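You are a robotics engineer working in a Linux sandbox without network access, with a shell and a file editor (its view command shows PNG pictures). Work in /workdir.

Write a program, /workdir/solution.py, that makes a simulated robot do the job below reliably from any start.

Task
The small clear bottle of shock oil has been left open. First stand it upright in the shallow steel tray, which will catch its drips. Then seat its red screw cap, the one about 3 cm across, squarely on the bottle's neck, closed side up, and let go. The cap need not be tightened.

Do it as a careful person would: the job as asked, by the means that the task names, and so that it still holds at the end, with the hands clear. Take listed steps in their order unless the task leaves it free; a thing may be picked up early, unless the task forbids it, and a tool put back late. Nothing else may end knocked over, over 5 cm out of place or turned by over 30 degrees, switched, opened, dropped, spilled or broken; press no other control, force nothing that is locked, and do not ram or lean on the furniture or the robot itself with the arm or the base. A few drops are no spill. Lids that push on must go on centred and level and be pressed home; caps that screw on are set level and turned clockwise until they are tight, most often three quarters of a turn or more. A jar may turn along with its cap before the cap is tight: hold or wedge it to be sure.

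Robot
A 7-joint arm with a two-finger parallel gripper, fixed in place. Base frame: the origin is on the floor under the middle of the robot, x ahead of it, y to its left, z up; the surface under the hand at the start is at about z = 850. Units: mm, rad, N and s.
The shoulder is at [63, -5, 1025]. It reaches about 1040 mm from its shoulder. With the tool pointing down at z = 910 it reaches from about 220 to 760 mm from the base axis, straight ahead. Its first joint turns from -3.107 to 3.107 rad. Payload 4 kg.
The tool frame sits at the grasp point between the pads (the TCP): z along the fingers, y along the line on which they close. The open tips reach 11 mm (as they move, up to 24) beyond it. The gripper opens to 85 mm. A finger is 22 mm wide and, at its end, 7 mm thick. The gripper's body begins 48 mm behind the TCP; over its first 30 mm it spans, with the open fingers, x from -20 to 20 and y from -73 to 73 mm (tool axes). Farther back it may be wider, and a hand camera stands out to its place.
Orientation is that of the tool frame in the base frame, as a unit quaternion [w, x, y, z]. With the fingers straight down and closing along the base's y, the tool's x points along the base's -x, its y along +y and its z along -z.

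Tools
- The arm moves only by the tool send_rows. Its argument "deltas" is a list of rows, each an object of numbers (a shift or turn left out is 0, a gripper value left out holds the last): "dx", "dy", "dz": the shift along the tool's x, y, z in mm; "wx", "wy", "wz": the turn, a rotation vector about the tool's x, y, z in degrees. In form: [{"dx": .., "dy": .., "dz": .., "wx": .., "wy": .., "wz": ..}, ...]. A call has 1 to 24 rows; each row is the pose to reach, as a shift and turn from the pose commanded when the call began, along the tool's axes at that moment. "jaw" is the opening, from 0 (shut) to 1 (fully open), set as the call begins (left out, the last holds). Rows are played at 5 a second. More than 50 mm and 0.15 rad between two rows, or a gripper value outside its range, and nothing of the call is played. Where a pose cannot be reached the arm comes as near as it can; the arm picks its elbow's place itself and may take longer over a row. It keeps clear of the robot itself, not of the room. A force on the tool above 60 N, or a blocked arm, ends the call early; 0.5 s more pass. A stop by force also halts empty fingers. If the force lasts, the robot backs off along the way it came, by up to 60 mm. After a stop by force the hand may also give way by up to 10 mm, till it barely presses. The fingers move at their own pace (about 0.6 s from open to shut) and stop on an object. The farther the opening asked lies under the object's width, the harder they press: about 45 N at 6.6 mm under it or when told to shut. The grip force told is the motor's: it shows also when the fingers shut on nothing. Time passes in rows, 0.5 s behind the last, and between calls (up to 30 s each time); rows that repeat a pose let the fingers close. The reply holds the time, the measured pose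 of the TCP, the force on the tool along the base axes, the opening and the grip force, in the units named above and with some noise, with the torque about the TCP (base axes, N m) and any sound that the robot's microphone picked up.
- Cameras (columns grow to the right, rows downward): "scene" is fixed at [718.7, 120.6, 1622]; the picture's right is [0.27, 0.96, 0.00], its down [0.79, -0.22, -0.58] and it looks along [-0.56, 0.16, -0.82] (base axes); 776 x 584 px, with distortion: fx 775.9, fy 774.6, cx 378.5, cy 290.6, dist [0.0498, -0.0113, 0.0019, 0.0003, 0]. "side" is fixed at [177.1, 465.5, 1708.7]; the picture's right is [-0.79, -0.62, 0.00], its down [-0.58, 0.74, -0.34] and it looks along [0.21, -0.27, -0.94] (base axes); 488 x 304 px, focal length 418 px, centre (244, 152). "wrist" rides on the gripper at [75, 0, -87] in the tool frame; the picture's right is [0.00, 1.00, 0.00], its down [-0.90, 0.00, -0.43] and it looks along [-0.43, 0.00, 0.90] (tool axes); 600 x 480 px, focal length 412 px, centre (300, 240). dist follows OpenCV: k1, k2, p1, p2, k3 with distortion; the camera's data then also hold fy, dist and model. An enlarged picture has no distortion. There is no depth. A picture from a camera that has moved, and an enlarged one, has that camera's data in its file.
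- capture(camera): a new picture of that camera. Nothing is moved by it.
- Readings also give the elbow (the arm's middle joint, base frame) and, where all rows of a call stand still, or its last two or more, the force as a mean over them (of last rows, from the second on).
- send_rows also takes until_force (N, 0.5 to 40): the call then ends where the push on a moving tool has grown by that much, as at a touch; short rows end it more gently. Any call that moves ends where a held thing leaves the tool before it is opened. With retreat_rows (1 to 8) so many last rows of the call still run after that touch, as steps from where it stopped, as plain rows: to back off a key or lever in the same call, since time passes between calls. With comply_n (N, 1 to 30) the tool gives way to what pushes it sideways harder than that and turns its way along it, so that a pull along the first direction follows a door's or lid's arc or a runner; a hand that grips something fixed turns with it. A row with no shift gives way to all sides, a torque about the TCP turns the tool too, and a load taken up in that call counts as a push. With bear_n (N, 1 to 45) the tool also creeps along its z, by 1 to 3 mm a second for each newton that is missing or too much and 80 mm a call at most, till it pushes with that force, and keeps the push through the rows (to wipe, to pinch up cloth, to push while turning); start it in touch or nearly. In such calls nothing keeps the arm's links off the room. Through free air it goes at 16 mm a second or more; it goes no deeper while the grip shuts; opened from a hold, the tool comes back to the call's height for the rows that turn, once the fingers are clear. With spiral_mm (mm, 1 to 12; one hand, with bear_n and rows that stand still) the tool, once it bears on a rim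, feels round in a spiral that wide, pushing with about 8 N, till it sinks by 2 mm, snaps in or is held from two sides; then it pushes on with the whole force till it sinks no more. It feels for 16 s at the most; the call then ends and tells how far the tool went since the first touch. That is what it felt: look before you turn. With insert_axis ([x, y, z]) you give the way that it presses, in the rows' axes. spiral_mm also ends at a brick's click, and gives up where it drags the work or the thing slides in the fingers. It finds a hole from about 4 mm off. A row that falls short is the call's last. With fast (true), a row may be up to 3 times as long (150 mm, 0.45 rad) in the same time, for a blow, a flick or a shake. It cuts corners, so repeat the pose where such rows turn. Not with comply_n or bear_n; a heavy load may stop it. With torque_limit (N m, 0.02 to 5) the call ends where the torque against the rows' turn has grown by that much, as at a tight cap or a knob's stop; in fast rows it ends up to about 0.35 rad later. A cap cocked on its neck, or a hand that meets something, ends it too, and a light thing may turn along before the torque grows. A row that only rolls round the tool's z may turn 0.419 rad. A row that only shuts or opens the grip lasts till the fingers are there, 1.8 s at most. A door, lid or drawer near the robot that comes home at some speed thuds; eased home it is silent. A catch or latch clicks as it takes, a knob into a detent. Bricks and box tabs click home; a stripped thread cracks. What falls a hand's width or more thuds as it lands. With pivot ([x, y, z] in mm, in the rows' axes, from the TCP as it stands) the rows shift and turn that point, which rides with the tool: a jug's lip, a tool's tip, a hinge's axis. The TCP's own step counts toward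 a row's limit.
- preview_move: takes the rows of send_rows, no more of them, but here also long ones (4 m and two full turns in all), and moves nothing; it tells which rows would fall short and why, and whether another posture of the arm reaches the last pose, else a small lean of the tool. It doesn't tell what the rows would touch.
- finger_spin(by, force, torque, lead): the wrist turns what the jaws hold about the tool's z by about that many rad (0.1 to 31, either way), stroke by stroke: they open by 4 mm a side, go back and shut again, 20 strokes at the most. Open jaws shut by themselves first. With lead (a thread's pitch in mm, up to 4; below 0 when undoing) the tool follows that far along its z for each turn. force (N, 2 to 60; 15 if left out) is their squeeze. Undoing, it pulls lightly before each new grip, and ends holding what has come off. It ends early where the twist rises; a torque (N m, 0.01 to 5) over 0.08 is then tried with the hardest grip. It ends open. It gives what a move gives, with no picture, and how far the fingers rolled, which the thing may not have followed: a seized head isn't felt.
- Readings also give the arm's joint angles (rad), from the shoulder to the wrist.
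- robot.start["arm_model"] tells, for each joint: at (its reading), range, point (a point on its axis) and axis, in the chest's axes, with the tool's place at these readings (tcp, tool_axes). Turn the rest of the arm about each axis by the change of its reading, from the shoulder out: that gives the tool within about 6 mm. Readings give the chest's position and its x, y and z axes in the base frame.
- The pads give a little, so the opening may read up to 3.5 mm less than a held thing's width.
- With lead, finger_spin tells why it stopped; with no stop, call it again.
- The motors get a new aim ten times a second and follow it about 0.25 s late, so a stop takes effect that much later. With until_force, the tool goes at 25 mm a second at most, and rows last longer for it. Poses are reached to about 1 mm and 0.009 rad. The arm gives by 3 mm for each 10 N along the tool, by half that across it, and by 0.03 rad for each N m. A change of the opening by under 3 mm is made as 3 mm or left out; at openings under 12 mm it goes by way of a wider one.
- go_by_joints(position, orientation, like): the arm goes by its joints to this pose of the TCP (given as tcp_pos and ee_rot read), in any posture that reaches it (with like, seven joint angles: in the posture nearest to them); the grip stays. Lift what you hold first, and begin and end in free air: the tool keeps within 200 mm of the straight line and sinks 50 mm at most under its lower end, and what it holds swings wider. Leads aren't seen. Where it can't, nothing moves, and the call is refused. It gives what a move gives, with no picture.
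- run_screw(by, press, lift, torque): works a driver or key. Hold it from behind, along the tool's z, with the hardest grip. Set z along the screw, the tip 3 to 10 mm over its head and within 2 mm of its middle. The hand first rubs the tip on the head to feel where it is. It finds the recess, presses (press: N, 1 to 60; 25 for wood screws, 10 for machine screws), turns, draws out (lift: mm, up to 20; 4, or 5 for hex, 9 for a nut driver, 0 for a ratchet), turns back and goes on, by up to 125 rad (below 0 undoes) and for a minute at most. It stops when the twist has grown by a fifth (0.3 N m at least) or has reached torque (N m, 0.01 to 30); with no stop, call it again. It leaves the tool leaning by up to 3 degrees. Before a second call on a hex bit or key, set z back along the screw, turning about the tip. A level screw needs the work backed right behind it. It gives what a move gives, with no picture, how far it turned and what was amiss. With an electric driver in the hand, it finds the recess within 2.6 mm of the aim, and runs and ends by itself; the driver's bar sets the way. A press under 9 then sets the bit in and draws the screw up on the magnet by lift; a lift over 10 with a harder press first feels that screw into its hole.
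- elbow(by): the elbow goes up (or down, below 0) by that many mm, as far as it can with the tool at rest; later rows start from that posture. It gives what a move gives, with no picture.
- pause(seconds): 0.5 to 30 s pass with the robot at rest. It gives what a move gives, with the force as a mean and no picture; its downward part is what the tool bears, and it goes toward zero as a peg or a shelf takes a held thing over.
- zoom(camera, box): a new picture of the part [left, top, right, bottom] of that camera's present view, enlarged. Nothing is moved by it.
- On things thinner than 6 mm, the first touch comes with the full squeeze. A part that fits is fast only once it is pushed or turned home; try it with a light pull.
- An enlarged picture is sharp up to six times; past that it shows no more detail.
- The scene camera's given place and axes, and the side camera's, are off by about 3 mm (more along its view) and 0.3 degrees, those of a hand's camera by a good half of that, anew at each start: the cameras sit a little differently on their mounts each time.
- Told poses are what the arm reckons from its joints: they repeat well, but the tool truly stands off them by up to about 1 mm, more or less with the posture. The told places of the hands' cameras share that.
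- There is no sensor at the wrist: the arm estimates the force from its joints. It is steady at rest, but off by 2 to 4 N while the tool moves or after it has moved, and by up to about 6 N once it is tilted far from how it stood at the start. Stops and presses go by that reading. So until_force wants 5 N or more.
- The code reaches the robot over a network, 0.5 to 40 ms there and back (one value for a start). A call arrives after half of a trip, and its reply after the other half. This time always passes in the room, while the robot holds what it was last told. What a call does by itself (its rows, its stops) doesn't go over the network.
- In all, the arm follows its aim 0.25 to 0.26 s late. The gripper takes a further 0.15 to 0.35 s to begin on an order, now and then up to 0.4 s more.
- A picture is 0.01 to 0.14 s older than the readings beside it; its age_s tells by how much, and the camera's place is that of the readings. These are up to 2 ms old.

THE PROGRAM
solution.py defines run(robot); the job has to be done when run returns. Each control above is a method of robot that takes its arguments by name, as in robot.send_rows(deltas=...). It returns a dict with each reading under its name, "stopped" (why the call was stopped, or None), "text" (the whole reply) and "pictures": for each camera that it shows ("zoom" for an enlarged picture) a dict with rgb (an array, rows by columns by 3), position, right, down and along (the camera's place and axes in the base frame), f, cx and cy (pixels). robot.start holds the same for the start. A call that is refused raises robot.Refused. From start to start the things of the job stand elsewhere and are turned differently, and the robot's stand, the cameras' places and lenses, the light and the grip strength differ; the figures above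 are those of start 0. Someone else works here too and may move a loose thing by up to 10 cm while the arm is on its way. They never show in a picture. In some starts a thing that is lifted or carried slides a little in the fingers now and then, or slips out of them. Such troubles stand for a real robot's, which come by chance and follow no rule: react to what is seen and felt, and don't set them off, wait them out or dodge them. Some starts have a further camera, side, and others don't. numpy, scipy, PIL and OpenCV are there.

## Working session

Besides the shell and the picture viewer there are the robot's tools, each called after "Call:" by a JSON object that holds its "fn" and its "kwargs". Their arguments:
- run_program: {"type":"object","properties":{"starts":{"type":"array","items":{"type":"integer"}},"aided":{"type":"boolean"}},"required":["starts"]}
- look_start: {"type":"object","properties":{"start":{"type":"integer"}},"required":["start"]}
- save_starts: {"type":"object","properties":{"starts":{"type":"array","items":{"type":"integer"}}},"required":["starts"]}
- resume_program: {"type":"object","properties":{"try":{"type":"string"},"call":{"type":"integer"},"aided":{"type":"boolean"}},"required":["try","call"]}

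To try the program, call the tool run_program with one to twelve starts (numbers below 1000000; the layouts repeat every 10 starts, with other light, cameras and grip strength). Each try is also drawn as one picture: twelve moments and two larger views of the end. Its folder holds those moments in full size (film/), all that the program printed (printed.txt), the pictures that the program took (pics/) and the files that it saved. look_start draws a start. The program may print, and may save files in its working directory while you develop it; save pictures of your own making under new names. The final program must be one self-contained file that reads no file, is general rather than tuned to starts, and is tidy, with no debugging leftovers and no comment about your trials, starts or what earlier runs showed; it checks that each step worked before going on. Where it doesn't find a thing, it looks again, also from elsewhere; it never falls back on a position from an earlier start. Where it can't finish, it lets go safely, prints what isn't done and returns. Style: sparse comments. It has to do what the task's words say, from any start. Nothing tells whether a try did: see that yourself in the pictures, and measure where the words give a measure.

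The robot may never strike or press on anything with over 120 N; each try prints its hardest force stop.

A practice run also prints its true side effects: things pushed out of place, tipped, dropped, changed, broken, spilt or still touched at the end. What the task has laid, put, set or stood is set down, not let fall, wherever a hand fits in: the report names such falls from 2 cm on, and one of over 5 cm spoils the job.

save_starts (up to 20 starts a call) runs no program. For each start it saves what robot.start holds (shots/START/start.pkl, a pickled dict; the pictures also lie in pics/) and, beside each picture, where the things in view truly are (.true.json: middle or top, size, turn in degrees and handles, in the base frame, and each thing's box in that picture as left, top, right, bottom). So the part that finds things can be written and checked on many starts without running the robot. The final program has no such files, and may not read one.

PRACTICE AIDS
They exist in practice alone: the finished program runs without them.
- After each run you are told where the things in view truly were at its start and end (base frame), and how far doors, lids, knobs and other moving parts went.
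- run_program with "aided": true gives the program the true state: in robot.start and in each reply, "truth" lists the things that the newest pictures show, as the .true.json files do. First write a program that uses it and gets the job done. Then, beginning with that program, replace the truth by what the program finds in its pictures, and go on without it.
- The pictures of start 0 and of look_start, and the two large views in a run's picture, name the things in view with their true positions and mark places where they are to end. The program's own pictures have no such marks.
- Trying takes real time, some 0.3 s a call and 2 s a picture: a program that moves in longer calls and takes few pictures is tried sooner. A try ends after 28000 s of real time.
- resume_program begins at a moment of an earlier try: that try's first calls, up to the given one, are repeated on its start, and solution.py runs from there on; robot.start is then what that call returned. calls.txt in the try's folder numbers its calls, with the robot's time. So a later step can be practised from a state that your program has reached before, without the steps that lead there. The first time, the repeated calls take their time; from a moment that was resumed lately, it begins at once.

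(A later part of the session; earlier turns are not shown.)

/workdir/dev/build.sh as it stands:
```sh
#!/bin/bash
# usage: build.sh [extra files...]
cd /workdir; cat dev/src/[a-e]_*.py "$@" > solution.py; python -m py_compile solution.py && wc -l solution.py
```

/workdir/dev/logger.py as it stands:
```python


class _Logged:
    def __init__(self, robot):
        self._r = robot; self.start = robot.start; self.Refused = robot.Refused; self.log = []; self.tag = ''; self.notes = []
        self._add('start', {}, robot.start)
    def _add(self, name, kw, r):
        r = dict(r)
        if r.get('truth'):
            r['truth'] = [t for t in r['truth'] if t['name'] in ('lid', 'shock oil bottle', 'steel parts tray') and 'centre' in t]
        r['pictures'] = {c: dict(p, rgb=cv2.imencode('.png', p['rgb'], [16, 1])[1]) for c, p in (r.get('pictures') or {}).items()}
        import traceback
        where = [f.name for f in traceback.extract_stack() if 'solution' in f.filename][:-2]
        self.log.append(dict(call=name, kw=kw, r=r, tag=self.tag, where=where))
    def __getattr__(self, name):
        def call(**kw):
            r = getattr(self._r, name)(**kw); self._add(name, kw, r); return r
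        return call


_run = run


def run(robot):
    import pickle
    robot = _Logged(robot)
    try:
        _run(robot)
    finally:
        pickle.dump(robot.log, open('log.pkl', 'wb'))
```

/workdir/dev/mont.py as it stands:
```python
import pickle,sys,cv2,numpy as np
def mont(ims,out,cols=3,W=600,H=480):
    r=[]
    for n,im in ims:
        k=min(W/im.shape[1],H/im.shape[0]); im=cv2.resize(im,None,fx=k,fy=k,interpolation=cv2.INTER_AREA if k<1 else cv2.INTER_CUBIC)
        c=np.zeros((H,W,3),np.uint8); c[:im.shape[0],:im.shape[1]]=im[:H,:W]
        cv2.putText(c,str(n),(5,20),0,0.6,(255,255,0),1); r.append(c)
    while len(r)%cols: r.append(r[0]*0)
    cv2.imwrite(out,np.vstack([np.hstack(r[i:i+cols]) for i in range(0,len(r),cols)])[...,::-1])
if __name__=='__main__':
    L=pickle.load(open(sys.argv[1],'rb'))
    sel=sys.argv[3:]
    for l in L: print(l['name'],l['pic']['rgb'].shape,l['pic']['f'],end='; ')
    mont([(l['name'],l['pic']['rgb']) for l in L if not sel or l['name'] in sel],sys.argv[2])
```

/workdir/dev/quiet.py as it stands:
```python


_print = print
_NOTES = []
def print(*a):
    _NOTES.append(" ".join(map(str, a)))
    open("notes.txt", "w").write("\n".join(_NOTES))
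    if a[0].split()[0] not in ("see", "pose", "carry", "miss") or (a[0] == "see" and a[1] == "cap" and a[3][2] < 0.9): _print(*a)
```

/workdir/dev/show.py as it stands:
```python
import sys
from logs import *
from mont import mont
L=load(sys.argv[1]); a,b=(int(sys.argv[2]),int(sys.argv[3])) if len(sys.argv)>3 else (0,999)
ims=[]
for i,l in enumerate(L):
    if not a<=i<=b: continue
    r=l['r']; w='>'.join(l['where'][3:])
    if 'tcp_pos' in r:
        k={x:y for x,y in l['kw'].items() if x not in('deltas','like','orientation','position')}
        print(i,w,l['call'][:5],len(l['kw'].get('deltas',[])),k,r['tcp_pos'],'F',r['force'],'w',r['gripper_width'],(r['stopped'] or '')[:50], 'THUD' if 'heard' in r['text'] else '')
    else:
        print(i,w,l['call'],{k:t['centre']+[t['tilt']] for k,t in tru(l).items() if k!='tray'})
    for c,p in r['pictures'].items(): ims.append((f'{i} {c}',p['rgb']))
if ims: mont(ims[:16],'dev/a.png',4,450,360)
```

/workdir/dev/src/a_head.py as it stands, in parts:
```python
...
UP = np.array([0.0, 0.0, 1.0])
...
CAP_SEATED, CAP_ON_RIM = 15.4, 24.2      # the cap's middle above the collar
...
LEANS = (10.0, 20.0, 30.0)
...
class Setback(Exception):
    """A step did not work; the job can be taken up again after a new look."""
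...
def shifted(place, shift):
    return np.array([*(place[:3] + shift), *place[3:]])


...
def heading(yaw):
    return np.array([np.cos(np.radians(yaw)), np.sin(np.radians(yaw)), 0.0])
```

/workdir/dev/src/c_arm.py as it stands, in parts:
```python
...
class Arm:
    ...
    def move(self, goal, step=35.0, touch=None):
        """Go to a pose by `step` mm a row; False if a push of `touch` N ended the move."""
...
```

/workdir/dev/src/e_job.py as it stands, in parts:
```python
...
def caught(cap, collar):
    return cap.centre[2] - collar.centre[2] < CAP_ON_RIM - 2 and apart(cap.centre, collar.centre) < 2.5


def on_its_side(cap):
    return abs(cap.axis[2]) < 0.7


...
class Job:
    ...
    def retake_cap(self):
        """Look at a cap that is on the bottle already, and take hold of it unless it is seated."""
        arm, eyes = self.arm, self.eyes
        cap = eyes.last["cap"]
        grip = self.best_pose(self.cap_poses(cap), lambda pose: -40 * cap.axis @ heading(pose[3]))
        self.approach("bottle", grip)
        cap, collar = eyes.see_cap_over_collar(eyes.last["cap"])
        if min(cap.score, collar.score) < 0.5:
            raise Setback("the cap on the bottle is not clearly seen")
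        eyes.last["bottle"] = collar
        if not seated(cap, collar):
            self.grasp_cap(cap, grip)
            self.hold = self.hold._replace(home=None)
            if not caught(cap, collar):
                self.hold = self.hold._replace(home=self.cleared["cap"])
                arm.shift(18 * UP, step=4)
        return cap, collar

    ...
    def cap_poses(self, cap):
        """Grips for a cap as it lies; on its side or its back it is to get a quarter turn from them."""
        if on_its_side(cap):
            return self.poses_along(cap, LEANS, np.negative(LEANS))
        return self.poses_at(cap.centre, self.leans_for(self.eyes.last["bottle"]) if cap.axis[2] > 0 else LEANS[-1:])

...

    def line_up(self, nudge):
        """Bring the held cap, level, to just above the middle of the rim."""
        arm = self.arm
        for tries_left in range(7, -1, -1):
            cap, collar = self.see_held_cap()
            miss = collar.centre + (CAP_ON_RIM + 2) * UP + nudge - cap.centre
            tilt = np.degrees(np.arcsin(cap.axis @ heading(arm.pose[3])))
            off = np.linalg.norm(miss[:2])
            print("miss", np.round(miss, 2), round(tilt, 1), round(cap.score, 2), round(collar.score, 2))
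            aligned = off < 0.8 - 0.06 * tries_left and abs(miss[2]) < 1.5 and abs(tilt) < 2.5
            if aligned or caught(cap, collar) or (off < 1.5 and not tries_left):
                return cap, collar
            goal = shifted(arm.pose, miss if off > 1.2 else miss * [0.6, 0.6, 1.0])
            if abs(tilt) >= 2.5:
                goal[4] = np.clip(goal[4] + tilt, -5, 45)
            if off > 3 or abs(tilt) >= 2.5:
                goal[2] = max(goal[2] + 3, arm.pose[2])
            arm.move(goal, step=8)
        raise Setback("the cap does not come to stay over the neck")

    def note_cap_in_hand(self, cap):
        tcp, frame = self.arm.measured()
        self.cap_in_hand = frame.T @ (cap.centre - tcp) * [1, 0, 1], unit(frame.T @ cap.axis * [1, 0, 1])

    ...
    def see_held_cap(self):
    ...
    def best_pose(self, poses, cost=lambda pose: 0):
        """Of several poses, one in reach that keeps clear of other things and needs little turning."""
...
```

Call:
{"fn": "run_program", "kwargs": {"starts": [20,21,22,24,27], "aided": true}}

```text
start 20: the program ran to its end; ended at 90 s after 81 calls; force stops 0; side effects: none; picture: runs/020_start20/film.png
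truly, at the start (base frame, mm): shock oil bottle middle [455.0, 391.0, 906.0], turned -8.0 degrees; steel parts tray top [314.0, 399.0, 852.0], turned -45.0 degrees; lid middle [441.0, 158.0, 858.0], turned -45.0 degrees; steel parts tray middle [314.0, 399.0, 860.0], turned -45.0 degrees
truly, at the end (base frame, mm): shock oil bottle middle [315.0, 400.0, 908.0], turned 5.0 degrees; steel parts tray top [314.0, 399.0, 852.0], turned -45.0 degrees; lid middle [315.0, 400.0, 963.0], turned -7.0 degrees; steel parts tray middle [314.0, 399.0, 860.0], turned -45.0 degrees; front right wheel middle [644.0, 390.0, 966.0], turned to -0.0 degrees (shut 0.0, open 360.0); right steering knuckle middle [651.0, 382.0, 963.0], turned to 0.0 degrees (shut 0.0, open 28.0); steering tie rod middle [670.0, 342.0, 957.0], turned to -0.0 degrees (shut 0.0, open 30.0); steering servo arm middle [677.0, 346.0, 962.0], turned to 0.0 degrees (shut 0.0, open 30.0)
truly, parts that move: front right wheel turns from 0 (shut) to 360 (open) degrees: -0 at the start, -0 to -0 on the way, -0 at the end; right steering knuckle turns from 0 (shut) to 28 (open) degrees: 0 at the start, 0 to 0 on the way, 0 at the end; steering tie rod turns from 0 (shut) to 30 (open) degrees: -0 at the start, -0 to -0 on the way, -0 at the end; steering servo arm turns from 0 (shut) to 30 (open) degrees: 0 at the start, 0 to 0 on the way, 0 at the end; battery strap turns from 0 (shut) to 180 (open) degrees: 180 at the start, 180 to 180 on the way, 180 at the end; front left wheel turns from 0 (shut) to 360 (open) degrees: -0 at the start, -0 to -0 on the way, -0 at the end; radio power switch slides from 0 (shut) to 10 (open) mm: 0 at the start, 0 to 0 on the way, 0 at the end
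mode 1
Looking again: test
Done: the bottle stands in the tray and its cap sits on the neck.

start 21: the program ran to its end; ended at 99 s after 84 calls; force stops 0; side effects: none; picture: runs/020_start21/film.png
truly, at the start (base frame, mm): shock oil bottle middle [501.0, 364.0, 906.0], turned -175.0 degrees; steel parts tray top [475.0, 490.0, 852.0], turned -45.0 degrees; lid middle [602.0, 249.0, 858.0], turned -45.0 degrees; steering tie rod middle [741.0, 342.0, 957.0], turned to -0.0 degrees (shut 0.0, open 30.0)
truly, at the end (base frame, mm): shock oil bottle middle [475.0, 491.0, 908.0], turned -164.0 degrees; steel parts tray top [475.0, 490.0, 852.0], turned -45.0 degrees; lid middle [475.0, 491.0, 963.0], turned -20.0 degrees; steel parts tray middle [475.0, 490.0, 860.0], turned -45.0 degrees; front right wheel middle [714.0, 390.0, 966.0], turned to -0.0 degrees (shut 0.0, open 360.0); cream pack balance plug middle [765.0, 446.0, 988.0], turned 10.0 degrees; battery strap middle [773.0, 465.0, 1003.0], turned to 180.0 degrees (shut 0.0, open 180.0); cream pack plug middle [776.0, 483.0, 1009.0], turned 142.0 degrees; balance wire middle [778.0, 440.0, 995.0]; balance wire middle [780.0, 437.0, 996.0]; balance wire middle [782.0, 441.0, 996.0]; radio power switch middle [513.0, 768.0, 892.0], slid to 0.0 (shut 0.0, open 10.0); steering stick middle [572.0, 762.0, 913.0], turned to -0.0 degrees (shut 0.0, open 25.0); pack wire middle [791.0, 460.0, 1002.0]; pack wire middle [794.0, 463.0, 1003.0]; controller lead middle [797.0, 447.0, 971.0]
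truly, parts that move: steering tie rod turns from 0 (shut) to 30 (open) degrees: -0 at the start, -0 to -0 on the way, -0 at the end; front right wheel turns from 0 (shut) to 360 (open) degrees: -0 at the start, -0 to -0 on the way, -0 at the end; battery strap turns from 0 (shut) to 180 (open) degrees: 180 at the start, 180 to 180 on the way, 180 at the end; radio power switch slides from 0 (shut) to 10 (open) mm: 0 at the start, 0 to 0 on the way, 0 at the end; steering stick turns from 0 (shut) to 25 (open) degrees: -0 at the start, -0 to -0 on the way, -0 at the end; front left wheel turns from 0 (shut) to 360 (open) degrees: -0 at the start, -0 to -0 on the way, -0 at the end; left steering knuckle turns from 0 (shut) to 28 (open) degrees: 0 at the start, 0 to 0 on the way, 0 at the end
mode 1
Looking again: test
Done: the bottle stands in the tray and its cap sits on the neck.

start 22: the program ran to its end; ended at 165 s after 158 calls; force stops 0; side effects: none; picture: runs/020_start22/film.png
truly, at the start (base frame, mm): shock oil bottle middle [571.0, 392.0, 906.0], turned 38.0 degrees; steel parts tray top [363.0, 448.0, 852.0], turned -45.0 degrees; lid middle [490.0, 207.0, 858.0], turned -45.0 degrees; steel parts tray middle [363.0, 448.0, 860.0], turned -45.0 degrees
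truly, at the end (base frame, mm): shock oil bottle middle [361.0, 446.0, 908.0], turned 60.0 degrees; steel parts tray top [363.0, 448.0, 852.0], turned -45.0 degrees; lid middle [361.0, 446.0, 963.0], turned -19.0 degrees; steel parts tray middle [363.0, 448.0, 860.0], turned -45.0 degrees; front right wheel middle [679.0, 425.0, 966.0], turned to -0.0 degrees (shut 0.0, open 360.0); steering tie rod middle [706.0, 377.0, 957.0], turned to -0.0 degrees (shut 0.0, open 30.0); steering servo arm middle [712.0, 382.0, 962.0], turned to 0.0 degrees (shut 0.0, open 30.0); battery strap middle [738.0, 500.0, 1003.0], turned to 180.0 degrees (shut 0.0, open 180.0)
truly, parts that move: front right wheel turns from 0 (shut) to 360 (open) degrees: -0 at the start, -0 to -0 on the way, -0 at the end; steering tie rod turns from 0 (shut) to 30 (open) degrees: -0 at the start, -0 to -0 on the way, -0 at the end; steering servo arm turns from 0 (shut) to 30 (open) degrees: 0 at the start, 0 to 0 on the way, 0 at the end; battery strap turns from 0 (shut) to 180 (open) degrees: 180 at the start, 180 to 180 on the way, 180 at the end; front left wheel turns from 0 (shut) to 360 (open) degrees: -0 at the start, -0 to -0 on the way, -0 at the end; rear right wheel turns from 0 (shut) to 360 (open) degrees: -0 at the start, -0 to -0 on the way, -0 at the end; charger mode key slides from 0 (shut) to 1 (open) mm: -0 at the start, -0 to -0 on the way, -0 at the end; steering stick turns from 0 (shut) to 25 (open) degrees: -0 at the start, -0 to -0 on the way, -0 at the end
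Looking again: stopped in row 4: the held thing left the tool; the commanded pose is now the measured one
Looking again: stopped in row 4: the held thing left the tool; the commanded pose is now the measured one
mode 1
Looking again: test
sank 1.7 [-1.08 -0.18 24.63] [-0.031 -0.019  0.999] 1.0 0.98
sank 11.1 [ 0.53  0.37 15.22] [-0.01  -0.003  1.   ] 0.94 1.0
final [-1.13 -0.55 16.82] [-0.051 -0.023  0.998] 0.67 1.0
Done: the bottle stands in the tray and its cap sits on the neck.

start 24: the program ran to its end; ended at 166 s after 155 calls; force stops 0; side effects: none; picture: runs/020_start24/film.png
truly, at the start (base frame, mm): shock oil bottle middle [452.0, 246.0, 906.0], turned -107.0 degrees; steel parts tray top [343.0, 357.0, 852.0], turned -45.0 degrees; lid middle [470.0, 117.0, 858.0], turned -45.0 degrees; steel parts tray middle [343.0, 357.0, 860.0], turned -45.0 degrees
truly, at the end (base frame, mm): shock oil bottle middle [344.0, 359.0, 908.0], turned -88.0 degrees; steel parts tray top [343.0, 357.0, 852.0], turned -45.0 degrees; lid middle [344.0, 359.0, 963.0], turned 1.0 degrees; steel parts tray middle [343.0, 357.0, 860.0], turned -45.0 degrees; front right wheel middle [679.0, 354.0, 966.0], turned to -0.0 degrees (shut 0.0, open 360.0); right steering knuckle middle [687.0, 347.0, 963.0], turned to 0.0 degrees (shut 0.0, open 28.0); steering tie rod middle [706.0, 307.0, 957.0], turned to -0.0 degrees (shut 0.0, open 30.0); steering servo arm middle [712.0, 311.0, 962.0], turned to 0.0 degrees (shut 0.0, open 30.0)
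truly, parts that move: front right wheel turns from 0 (shut) to 360 (open) degrees: -0 at the start, -0 to -0 on the way, -0 at the end; right steering knuckle turns from 0 (shut) to 28 (open) degrees: 0 at the start, 0 to 0 on the way, 0 at the end; steering tie rod turns from 0 (shut) to 30 (open) degrees: -0 at the start, -0 to -0 on the way, -0 at the end; steering servo arm turns from 0 (shut) to 30 (open) degrees: 0 at the start, 0 to 0 on the way, 0 at the end; front left wheel turns from 0 (shut) to 360 (open) degrees: -0 at the start, -0 to -0 on the way, -0 at the end; battery strap turns from 0 (shut) to 180 (open) degrees: 180 at the start, 180 to 180 on the way, 180 at the end; radio power switch slides from 0 (shut) to 10 (open) mm: 0 at the start, 0 to 0 on the way, 0 at the end; left steering knuckle turns from 0 (shut) to 28 (open) degrees: 0 at the start, 0 to 0 on the way, 0 at the end
mode 1
Looking again: test
Looking again: the arm does not reach its pose
see cap [350.1 355.5 825.6] [-0.68 -0.74  0.  ] 0.36
sank 10.8 [-0.39 -0.08 16.  ] [-0.008 -0.001  1.   ] 0.82 1.0
final [-0.4  -0.14 16.33] [0.019 0.009 1.   ] 0.86 1.0
Done: the bottle stands in the tray and its cap sits on the neck.

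start 27: the program ran to its end; ended at 216 s after 197 calls; force stops 0; side effects: none; picture: runs/020_start27/film.png
truly, at the start (base frame, mm): shock oil bottle middle [489.0, 439.0, 906.0], turned 14.0 degrees; steel parts tray top [367.0, 381.0, 852.0], turned -45.0 degrees; lid middle [494.0, 141.0, 858.0], turned -45.0 degrees; steel parts tray middle [367.0, 381.0, 860.0], turned -45.0 degrees
truly, at the end (base frame, mm): shock oil bottle middle [366.0, 385.0, 908.0], turned 19.0 degrees; steel parts tray top [367.0, 381.0, 852.0], turned -45.0 degrees; lid middle [366.0, 385.0, 963.0], turned 1.0 degrees; steel parts tray middle [367.0, 381.0, 860.0], turned -45.0 degrees; front right wheel middle [714.0, 390.0, 966.0], turned to -0.0 degrees (shut 0.0, open 360.0); right steering knuckle middle [722.0, 382.0, 963.0], turned to 0.0 degrees (shut 0.0, open 28.0); steering tie rod middle [741.0, 342.0, 957.0], turned to -0.0 degrees (shut 0.0, open 30.0)
truly, parts that move: front right wheel turns from 0 (shut) to 360 (open) degrees: -0 at the start, -0 to -0 on the way, -0 at the end; right steering knuckle turns from 0 (shut) to 28 (open) degrees: 0 at the start, 0 to 0 on the way, 0 at the end; steering tie rod turns from 0 (shut) to 30 (open) degrees: -0 at the start, -0 to -0 on the way, -0 at the end; steering servo arm turns from 0 (shut) to 30 (open) degrees: 0 at the start, 0 to 0 on the way, 0 at the end; battery strap turns from 0 (shut) to 180 (open) degrees: 180 at the start, 180 to 180 on the way, 180 at the end; front left wheel turns from 0 (shut) to 360 (open) degrees: -0 at the start, -0 to -0 on the way, -0 at the end; charger mode key slides from 0 (shut) to 1 (open) mm: -0 at the start, -0 to -0 on the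 way, -0 at the end; charger minus key slides from 0 (shut) to 1 (open) mm: -0 at the start, -0 to -0 on the way, -0 at the end
mode 1
Looking again: test
Looking again: the fingers do not hold what they should
Looking again: the fingers do not hold what they should
Looking again: the fingers do not hold what they should
Looking again: the fingers do not hold what they should
Looking again: the fingers do not hold what they should
Looking again: the cap or the neck is not where it should be
Done: the bottle stands in the tray and its cap sits on the neck.
```

```bash
cd /workdir; for s in 22 24 27; do echo == $s; grep -A60 "again: test" runs/020_start$s/notes.txt | cut -c1-110 | grep -v "see tray" | head -42; done; python dev/show.py runs/020_start27 68 98 | cut -c1-200
```

```text
== 22
Looking again: test
see bottle [364.3 447.5 967.3] [0.34 0.18 0.92] 0.88
pose [364. 448. 967.  26.  10.] -30 0 0
see bottle [364.  447.8 967.4] [0.34 0.18 0.92] 0.87
miss [ -3.3   -2.17 -11.23] 22.3 0.9 1.0
miss [  0.06   1.32 -12.1 ] -1.3 1.0 0.93
miss [ 0.44 -0.79  0.2 ] -1.6 0.99 0.92
miss [-0.56 -0.41  0.17] -1.6 0.99 0.96
miss [-0.12  0.59  0.09] -1.5 0.99 0.93
sank 1.7 [-1.08 -0.18 24.63] [-0.031 -0.019  0.999] 1.0 0.98
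miss [0.09 0.48 0.06] -1.6 0.92 0.92
miss [0.41 0.54 0.  ] -1.4 0.94 0.91
miss [-0.11 -0.47  0.21] -1.6 0.92 0.93
sank 11.1 [ 0.53  0.37 15.22] [-0.01  -0.003  1.   ] 0.94 1.0
final [-1.13 -0.55 16.82] [-0.051 -0.023  0.998] 0.67 1.0
Done: the bottle stands in the tray and its cap sits on the neck.
== 24
Looking again: test
see bottle [348.  361.7 968.7] [0.41 0.2  0.89] 0.88
pose [348. 362. 969.  21.  10.] -30 0 0
see bottle [347.9 361.7 968.6] [0.41 0.18 0.89] 0.83
miss [ -4.48  -2.17 -10.72] 26.2 0.85 1.0
miss [  0.13  -0.32 -11.25] -0.4 0.82 0.78
miss [ 6.16  1.93 -3.17] -0.7 0.84 0.7
miss [-1.05  0.37 -3.68] -0.6 0.85 0.66
Looking again: the arm does not reach its pose
see bottle [342.7 359.5 944.6] [0. 0. 1.] 0.63
see bottle [344.3 360.1 948.3] [0. 0. 1.] 1.0
see cap [350.1 355.5 825.6] [-0.68 -0.74  0.  ] 0.36
see cap [467.3 113.8 860.1] [0. 0. 1.] 0.93
pose [467. 114. 860. -14.  10.] -30 1 1
see cap [467.8 113.6 859.2] [0. 0. 1.] 0.92
pose [344. 360. 988.  22.  10.] -30 0 0
carry 0 0 0 0
see bottle [344.5 359.9 948.5] [0. 0. 1.] 0.85
miss [ -0.73  -1.34 -12.67] -0.7 0.89 0.99
miss [-0.14  0.3   0.21] -0.5 0.92 1.0
sank 10.8 [-0.39 -0.08 16.  ] [-0.008 -0.001  1.   ] 0.82 1.0
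final [-0.4  -0.14 16.33] [0.019 0.009 1.   ] 0.86 1.0
Done: the bottle stands in the tray and its cap sits on the neck.
== 27
Looking again: test
see bottle [370.2 390.1 969.2] [0.24 0.38 0.89] 0.83
pose [370. 390. 969.  22.  10.] -30 0 0
see bottle [370.6 390.  968.2] [0.23 0.4  0.89] 0.86
Looking again: the fingers do not hold what they should
see bottle [369.6 389.9 967.8] [0.14 0.38 0.91] 0.84
pose [370. 390. 968.  22.  10.] -30 0 0
see bottle [369.3 389.5 968.2] [0.17 0.37 0.92] 0.86
Looking again: the fingers do not hold what they should
see bottle [369.4 390.3 967.7] [0.15 0.37 0.92] 0.84
pose [369. 390. 968.  22.  10.] -30 0 0
see bottle [369.3 389.7 967.4] [0.14 0.38 0.91] 0.85
Looking again: the fingers do not hold what they should
see bottle [369.2 390.2 967. ] [0.13 0.35 0.93] 0.86
pose [369. 390. 967.  22.  10.] -30 0 0
see bottle [369.2 389.7 966.8] [0.13 0.36 0.93] 0.82
Looking again: the fingers do not hold what they should
see bottle [368.8 390.1 967.1] [0.11 0.33 0.94] 0.87
pose [369. 390. 967.  22.  10.] -30 0 0
see bottle [368.6 389.4 967.1] [0.12 0.33 0.94] 0.83
Looking again: the fingers do not hold what they should
see bottle [368.6 389.9 966.9] [0.07 0.35 0.93] 0.84
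pose [369. 390. 967.  22.  10.] -30 0 0
see bottle [368.4 389.4 967. ] [0.08 0.36 0.93] 0.82
Looking again: the cap or the neck is not where it should be
see bottle [365.7 387.1 966.8] [0. 0. 1.] 0.8
pose [366. 387. 967.  22.  10.] -30 0 0
see bottle [366.7 386.9 965.3] [0. 0. 1.] 0.8
Done: the bottle stands in the tray and its cap sits on the neck.
68 stand_bottle>find>go_over>move>play send_ 2 {} [319.0, 366.7, 1108.6] F [1.3, 0.2, -1.7] w 49.6  
69 stand_bottle>find>see>look capture {'bot': [367.0, 384.0, 908.0, 0], 'cap': [369.0, 387.0, 968.0, 28]}
70 stand_bottle>find>see>measure>magnify zoom {'bot': [367.0, 384.0, 908.0, 0], 'cap': [369.0, 387.0, 968.0, 28]}
71 cap_bottle>retake_cap>approach>jaw send_ 2 {'jaw': 0.5882352941176471} [319.0, 366.6, 1108.8] F [1.3, 0.1, -1.6] w 49.6  
72 cap_bottle>retake_cap>approach>move>play send_ 3 {} [366.9, 389.1, 1108.8] F [0.1, 1.2, -2.0] w 49.6  
73 cap_bottle>retake_cap>approach>move>play send_ 4 {'until_force': 10.0} [367.2, 389.0, 1027.8] F [0.4, 2.2, 0.5] w 49.6  
74 cap_bottle>retake_cap>approach>see>look capture {'bot': [367.0, 384.0, 908.0, 0], 'cap': [369.0, 387.0, 968.0, 28]}
75 cap_bottle>retake_cap>approach>see>measure>magnify zoom {'bot': [367.0, 384.0, 908.0, 0], 'cap': [369.0, 387.0, 968.0, 28]}
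76 cap_bottle>retake_cap>see_cap_over_collar>look capture {'bot': [367.0, 384.0, 908.0, 0], 'cap': [369.0, 387.0, 968.0, 28]}
77 cap_bottle>retake_cap>see_cap_over_collar>magnify zoom {'bot': [367.0, 384.0, 908.0, 0], 'cap': [369.0, 387.0, 968.0, 28]}
78 cap_bottle>retake_cap>grasp_cap>grasp>move>play send_ 2 {} [367.2, 389.1, 1028.0] F [0.4, 2.2, 0.5] w 49.6  
79 cap_bottle>retake_cap>grasp_cap>grasp>move>play send_ 10 {'until_force': 8.0} [367.1, 389.0, 985.2] F [-0.2, 1.1, 0.5] w 49.6  
80 cap_bottle>retake_cap>grasp_cap>grasp>jaw send_ 2 {'jaw': 0.2832941176470588} [367.1, 388.9, 985.2] F [-0.1, 1.0, 0.6] w 30.4  
81 let_go>release>jaw send_ 2 {'jaw': 0.5882352941176471} [367.1, 388.9, 985.2] F [-0.1, 1.1, 0.5] w 50.0  
82 let_go>release>rise_to>move>play send_ 6 {} [367.5, 388.5, 1026.7] F [1.6, 1.6, -0.1] w 50.0  
83 let_go>rise_to>move>play send_ 4 {} [367.9, 388.0, 1108.7] F [0.2, -1.0, -2.3] w 50.0  
84 rise_to>move>play send_ 3 {} [367.7, 388.3, 1158.9] F [2.2, -0.6, -1.0] w 50.0  
85 stand_bottle>find>go_over>move>play send_ 4 {} [319.0, 366.6, 1108.7] F [1.0, 0.4, 0.0] w 50.0  
86 stand_bottle>find>see>look capture {'bot': [367.0, 384.0, 908.0, 0], 'cap': [368.0, 387.0, 967.0, 24]}
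87 stand_bottle>find>go_over>move>play send_ 2 {} [319.5, 366.5, 1108.5] F [1.0, 0.4, 0.1] w 50.0  
88 stand_bottle>find>see>look capture {'bot': [367.0, 384.0, 908.0, 0], 'cap': [368.0, 387.0, 967.0, 24]}
89 stand_bottle>find>see>measure>magnify zoom {'bot': [367.0, 384.0, 908.0, 0], 'cap': [368.0, 387.0, 967.0, 24]}
90 cap_bottle>retake_cap>approach>jaw send_ 2 {'jaw': 0.5882352941176471} [319.5, 366.5, 1108.6] F [1.1, 0.3, 0.1] w 50.0  
91 cap_bottle>retake_cap>approach>move>play send_ 3 {} [367.0, 388.1, 1108.7] F [0.1, -0.1, 0.8] w 50.0  
92 cap_bottle>retake_cap>approach>move>play send_ 4 {'until_force': 10.0} [366.9, 388.8, 1027.1] F [1.9, 0.9, 0.7] w 50.0  
93 cap_bottle>retake_cap>approach>see>look capture {'bot': [367.0, 384.0, 908.0, 0], 'cap': [368.0, 387.0, 967.0, 24]}
94 cap_bottle>retake_cap>approach>see>measure>magnify zoom {'bot': [367.0, 384.0, 908.0, 0], 'cap': [368.0, 387.0, 967.0, 24]}
95 cap_bottle>retake_cap>see_cap_over_collar>look capture {'bot': [367.0, 384.0, 908.0, 0], 'cap': [368.0, 387.0, 967.0, 24]}
96 cap_bottle>retake_cap>see_cap_over_collar>magnify zoom {'bot': [367.0, 384.0, 908.0, 0], 'cap': [368.0, 387.0, 967.0, 24]}
97 cap_bottle>retake_cap>grasp_cap>grasp>move>play send_ 2 {} [366.9, 388.9, 1026.7] F [1.7, 0.8, 0.5] w 50.0  
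98 cap_bottle>retake_cap>grasp_cap>grasp>move>play send_ 10 {'until_force': 8.0} [366.2, 388.9, 983.4] F [1.1, -0.3, 0.7] w 50.0  
```

View /workdir/dev/a.png

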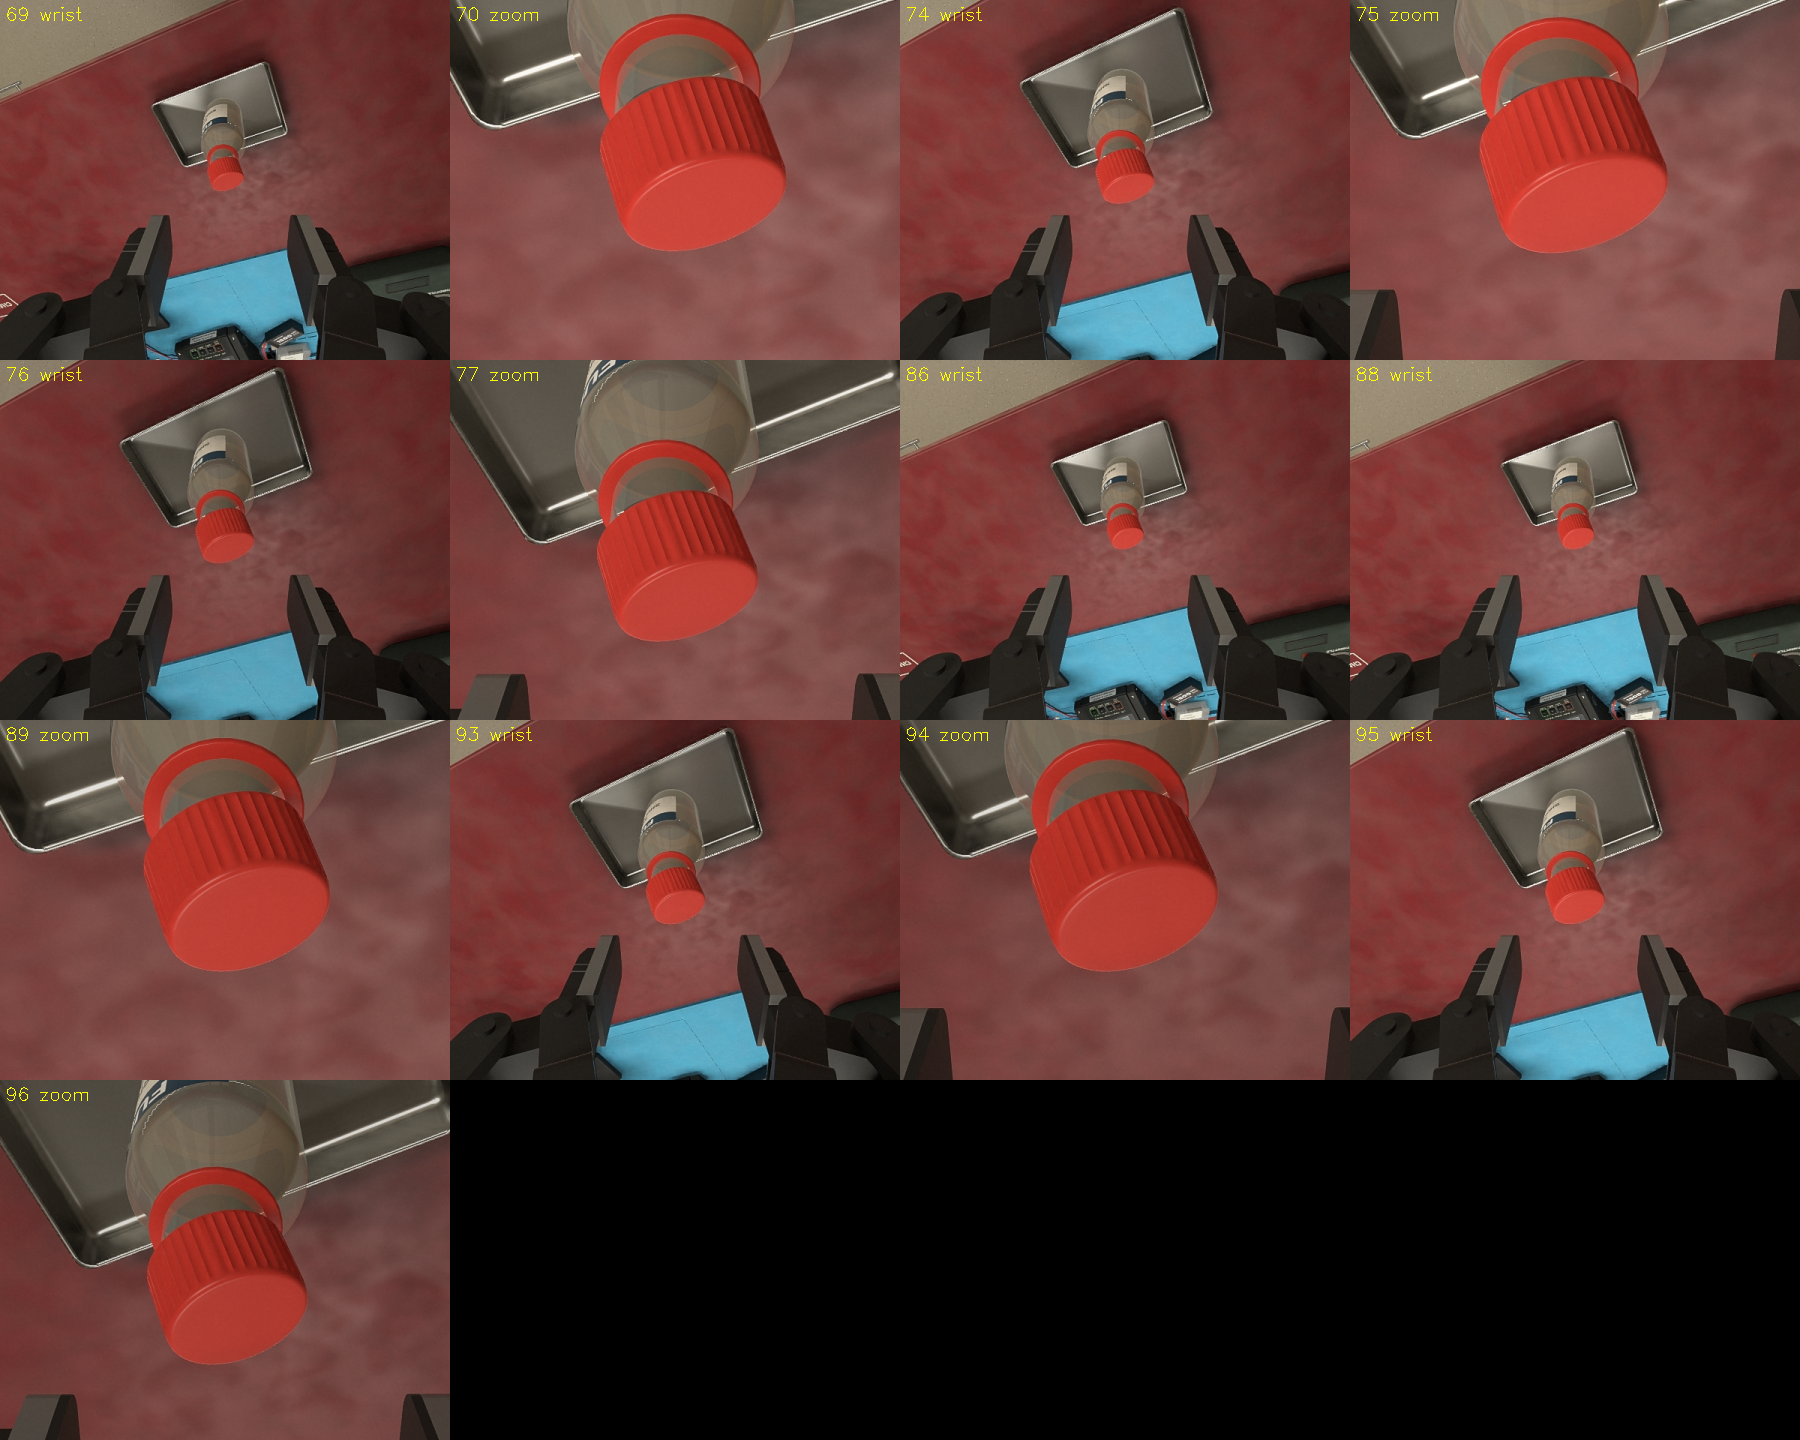

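```bash
cd /workdir; python - <<'E'
def sub(f,a,b,n=1):
    s=open(f).read(); assert s.count(a)==n,(f,a,s.count(a)); open(f,'w').write(s.replace(a,b))
f='dev/src/e_job.py'
sub(f,'''        grip = self.best_pose(self.cap_poses(cap), lambda pose: -40 * cap.axis @ heading(pose[3]))
''','''        grip = self.best_pose(self.cap_poses(cap), lambda pose: abs(tilt_towards(cap, pose[3] + 90))
                              + abs(tilt_towards(cap, pose[3]) + pose[4] - LEANS[1]) / 3)
''')
sub(f,'''def on_its_side(cap):''','''def tilt_towards(cap, yaw):
    return np.degrees(np.arcsin(cap.axis @ heading(yaw)))


def on_its_side(cap):''')
s=open(f).read()
a=s.index('    def line_up(self'); b=s.index('    def note_cap_in_hand')
s=s[:a]+'''    def line_up(self, nudge):
        """Bring the held cap, level, to just above the middle of the rim."""
        arm = self.arm
        for tolerance in (0.4, 0.45, 0.5, 0.55, 0.6, 0.7, 0.8, 1.0, 1.3):
            cap, collar = self.see_held_cap()
            miss = collar.centre + (CAP_ON_RIM + 2) * UP + nudge - cap.centre
            off, tilt = np.linalg.norm(miss[:2]), tilt_towards(cap, arm.pose[3])
            level = abs(tilt) < 2.5
            print("miss", np.round(miss, 2), round(tilt, 1), round(cap.score, 2), round(collar.score, 2))
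            if caught(cap, collar) or (level and off < tolerance and abs(miss[2]) < 1.5):
                return cap, collar
            goal = shifted(arm.pose, miss if off > 1.2 else miss * [0.6, 0.6, 1.0])
            if off > 3 or not level:
                goal[2] = max(goal[2] + 3, arm.pose[2])
            if not level:
                goal[4] += tilt
                if not -5 < goal[4] < LEANS[-1] + 4:
                    raise Setback("the cap sits askew in the fingers")
            arm.move(goal, step=8)
        raise Setback("the cap does not come to stay over the neck")

'''+s[b:]
open(f,'w').write(s)
E
dev/build.sh dev/quiet.py dev/logger.py
```

```text
1082 solution.py
```

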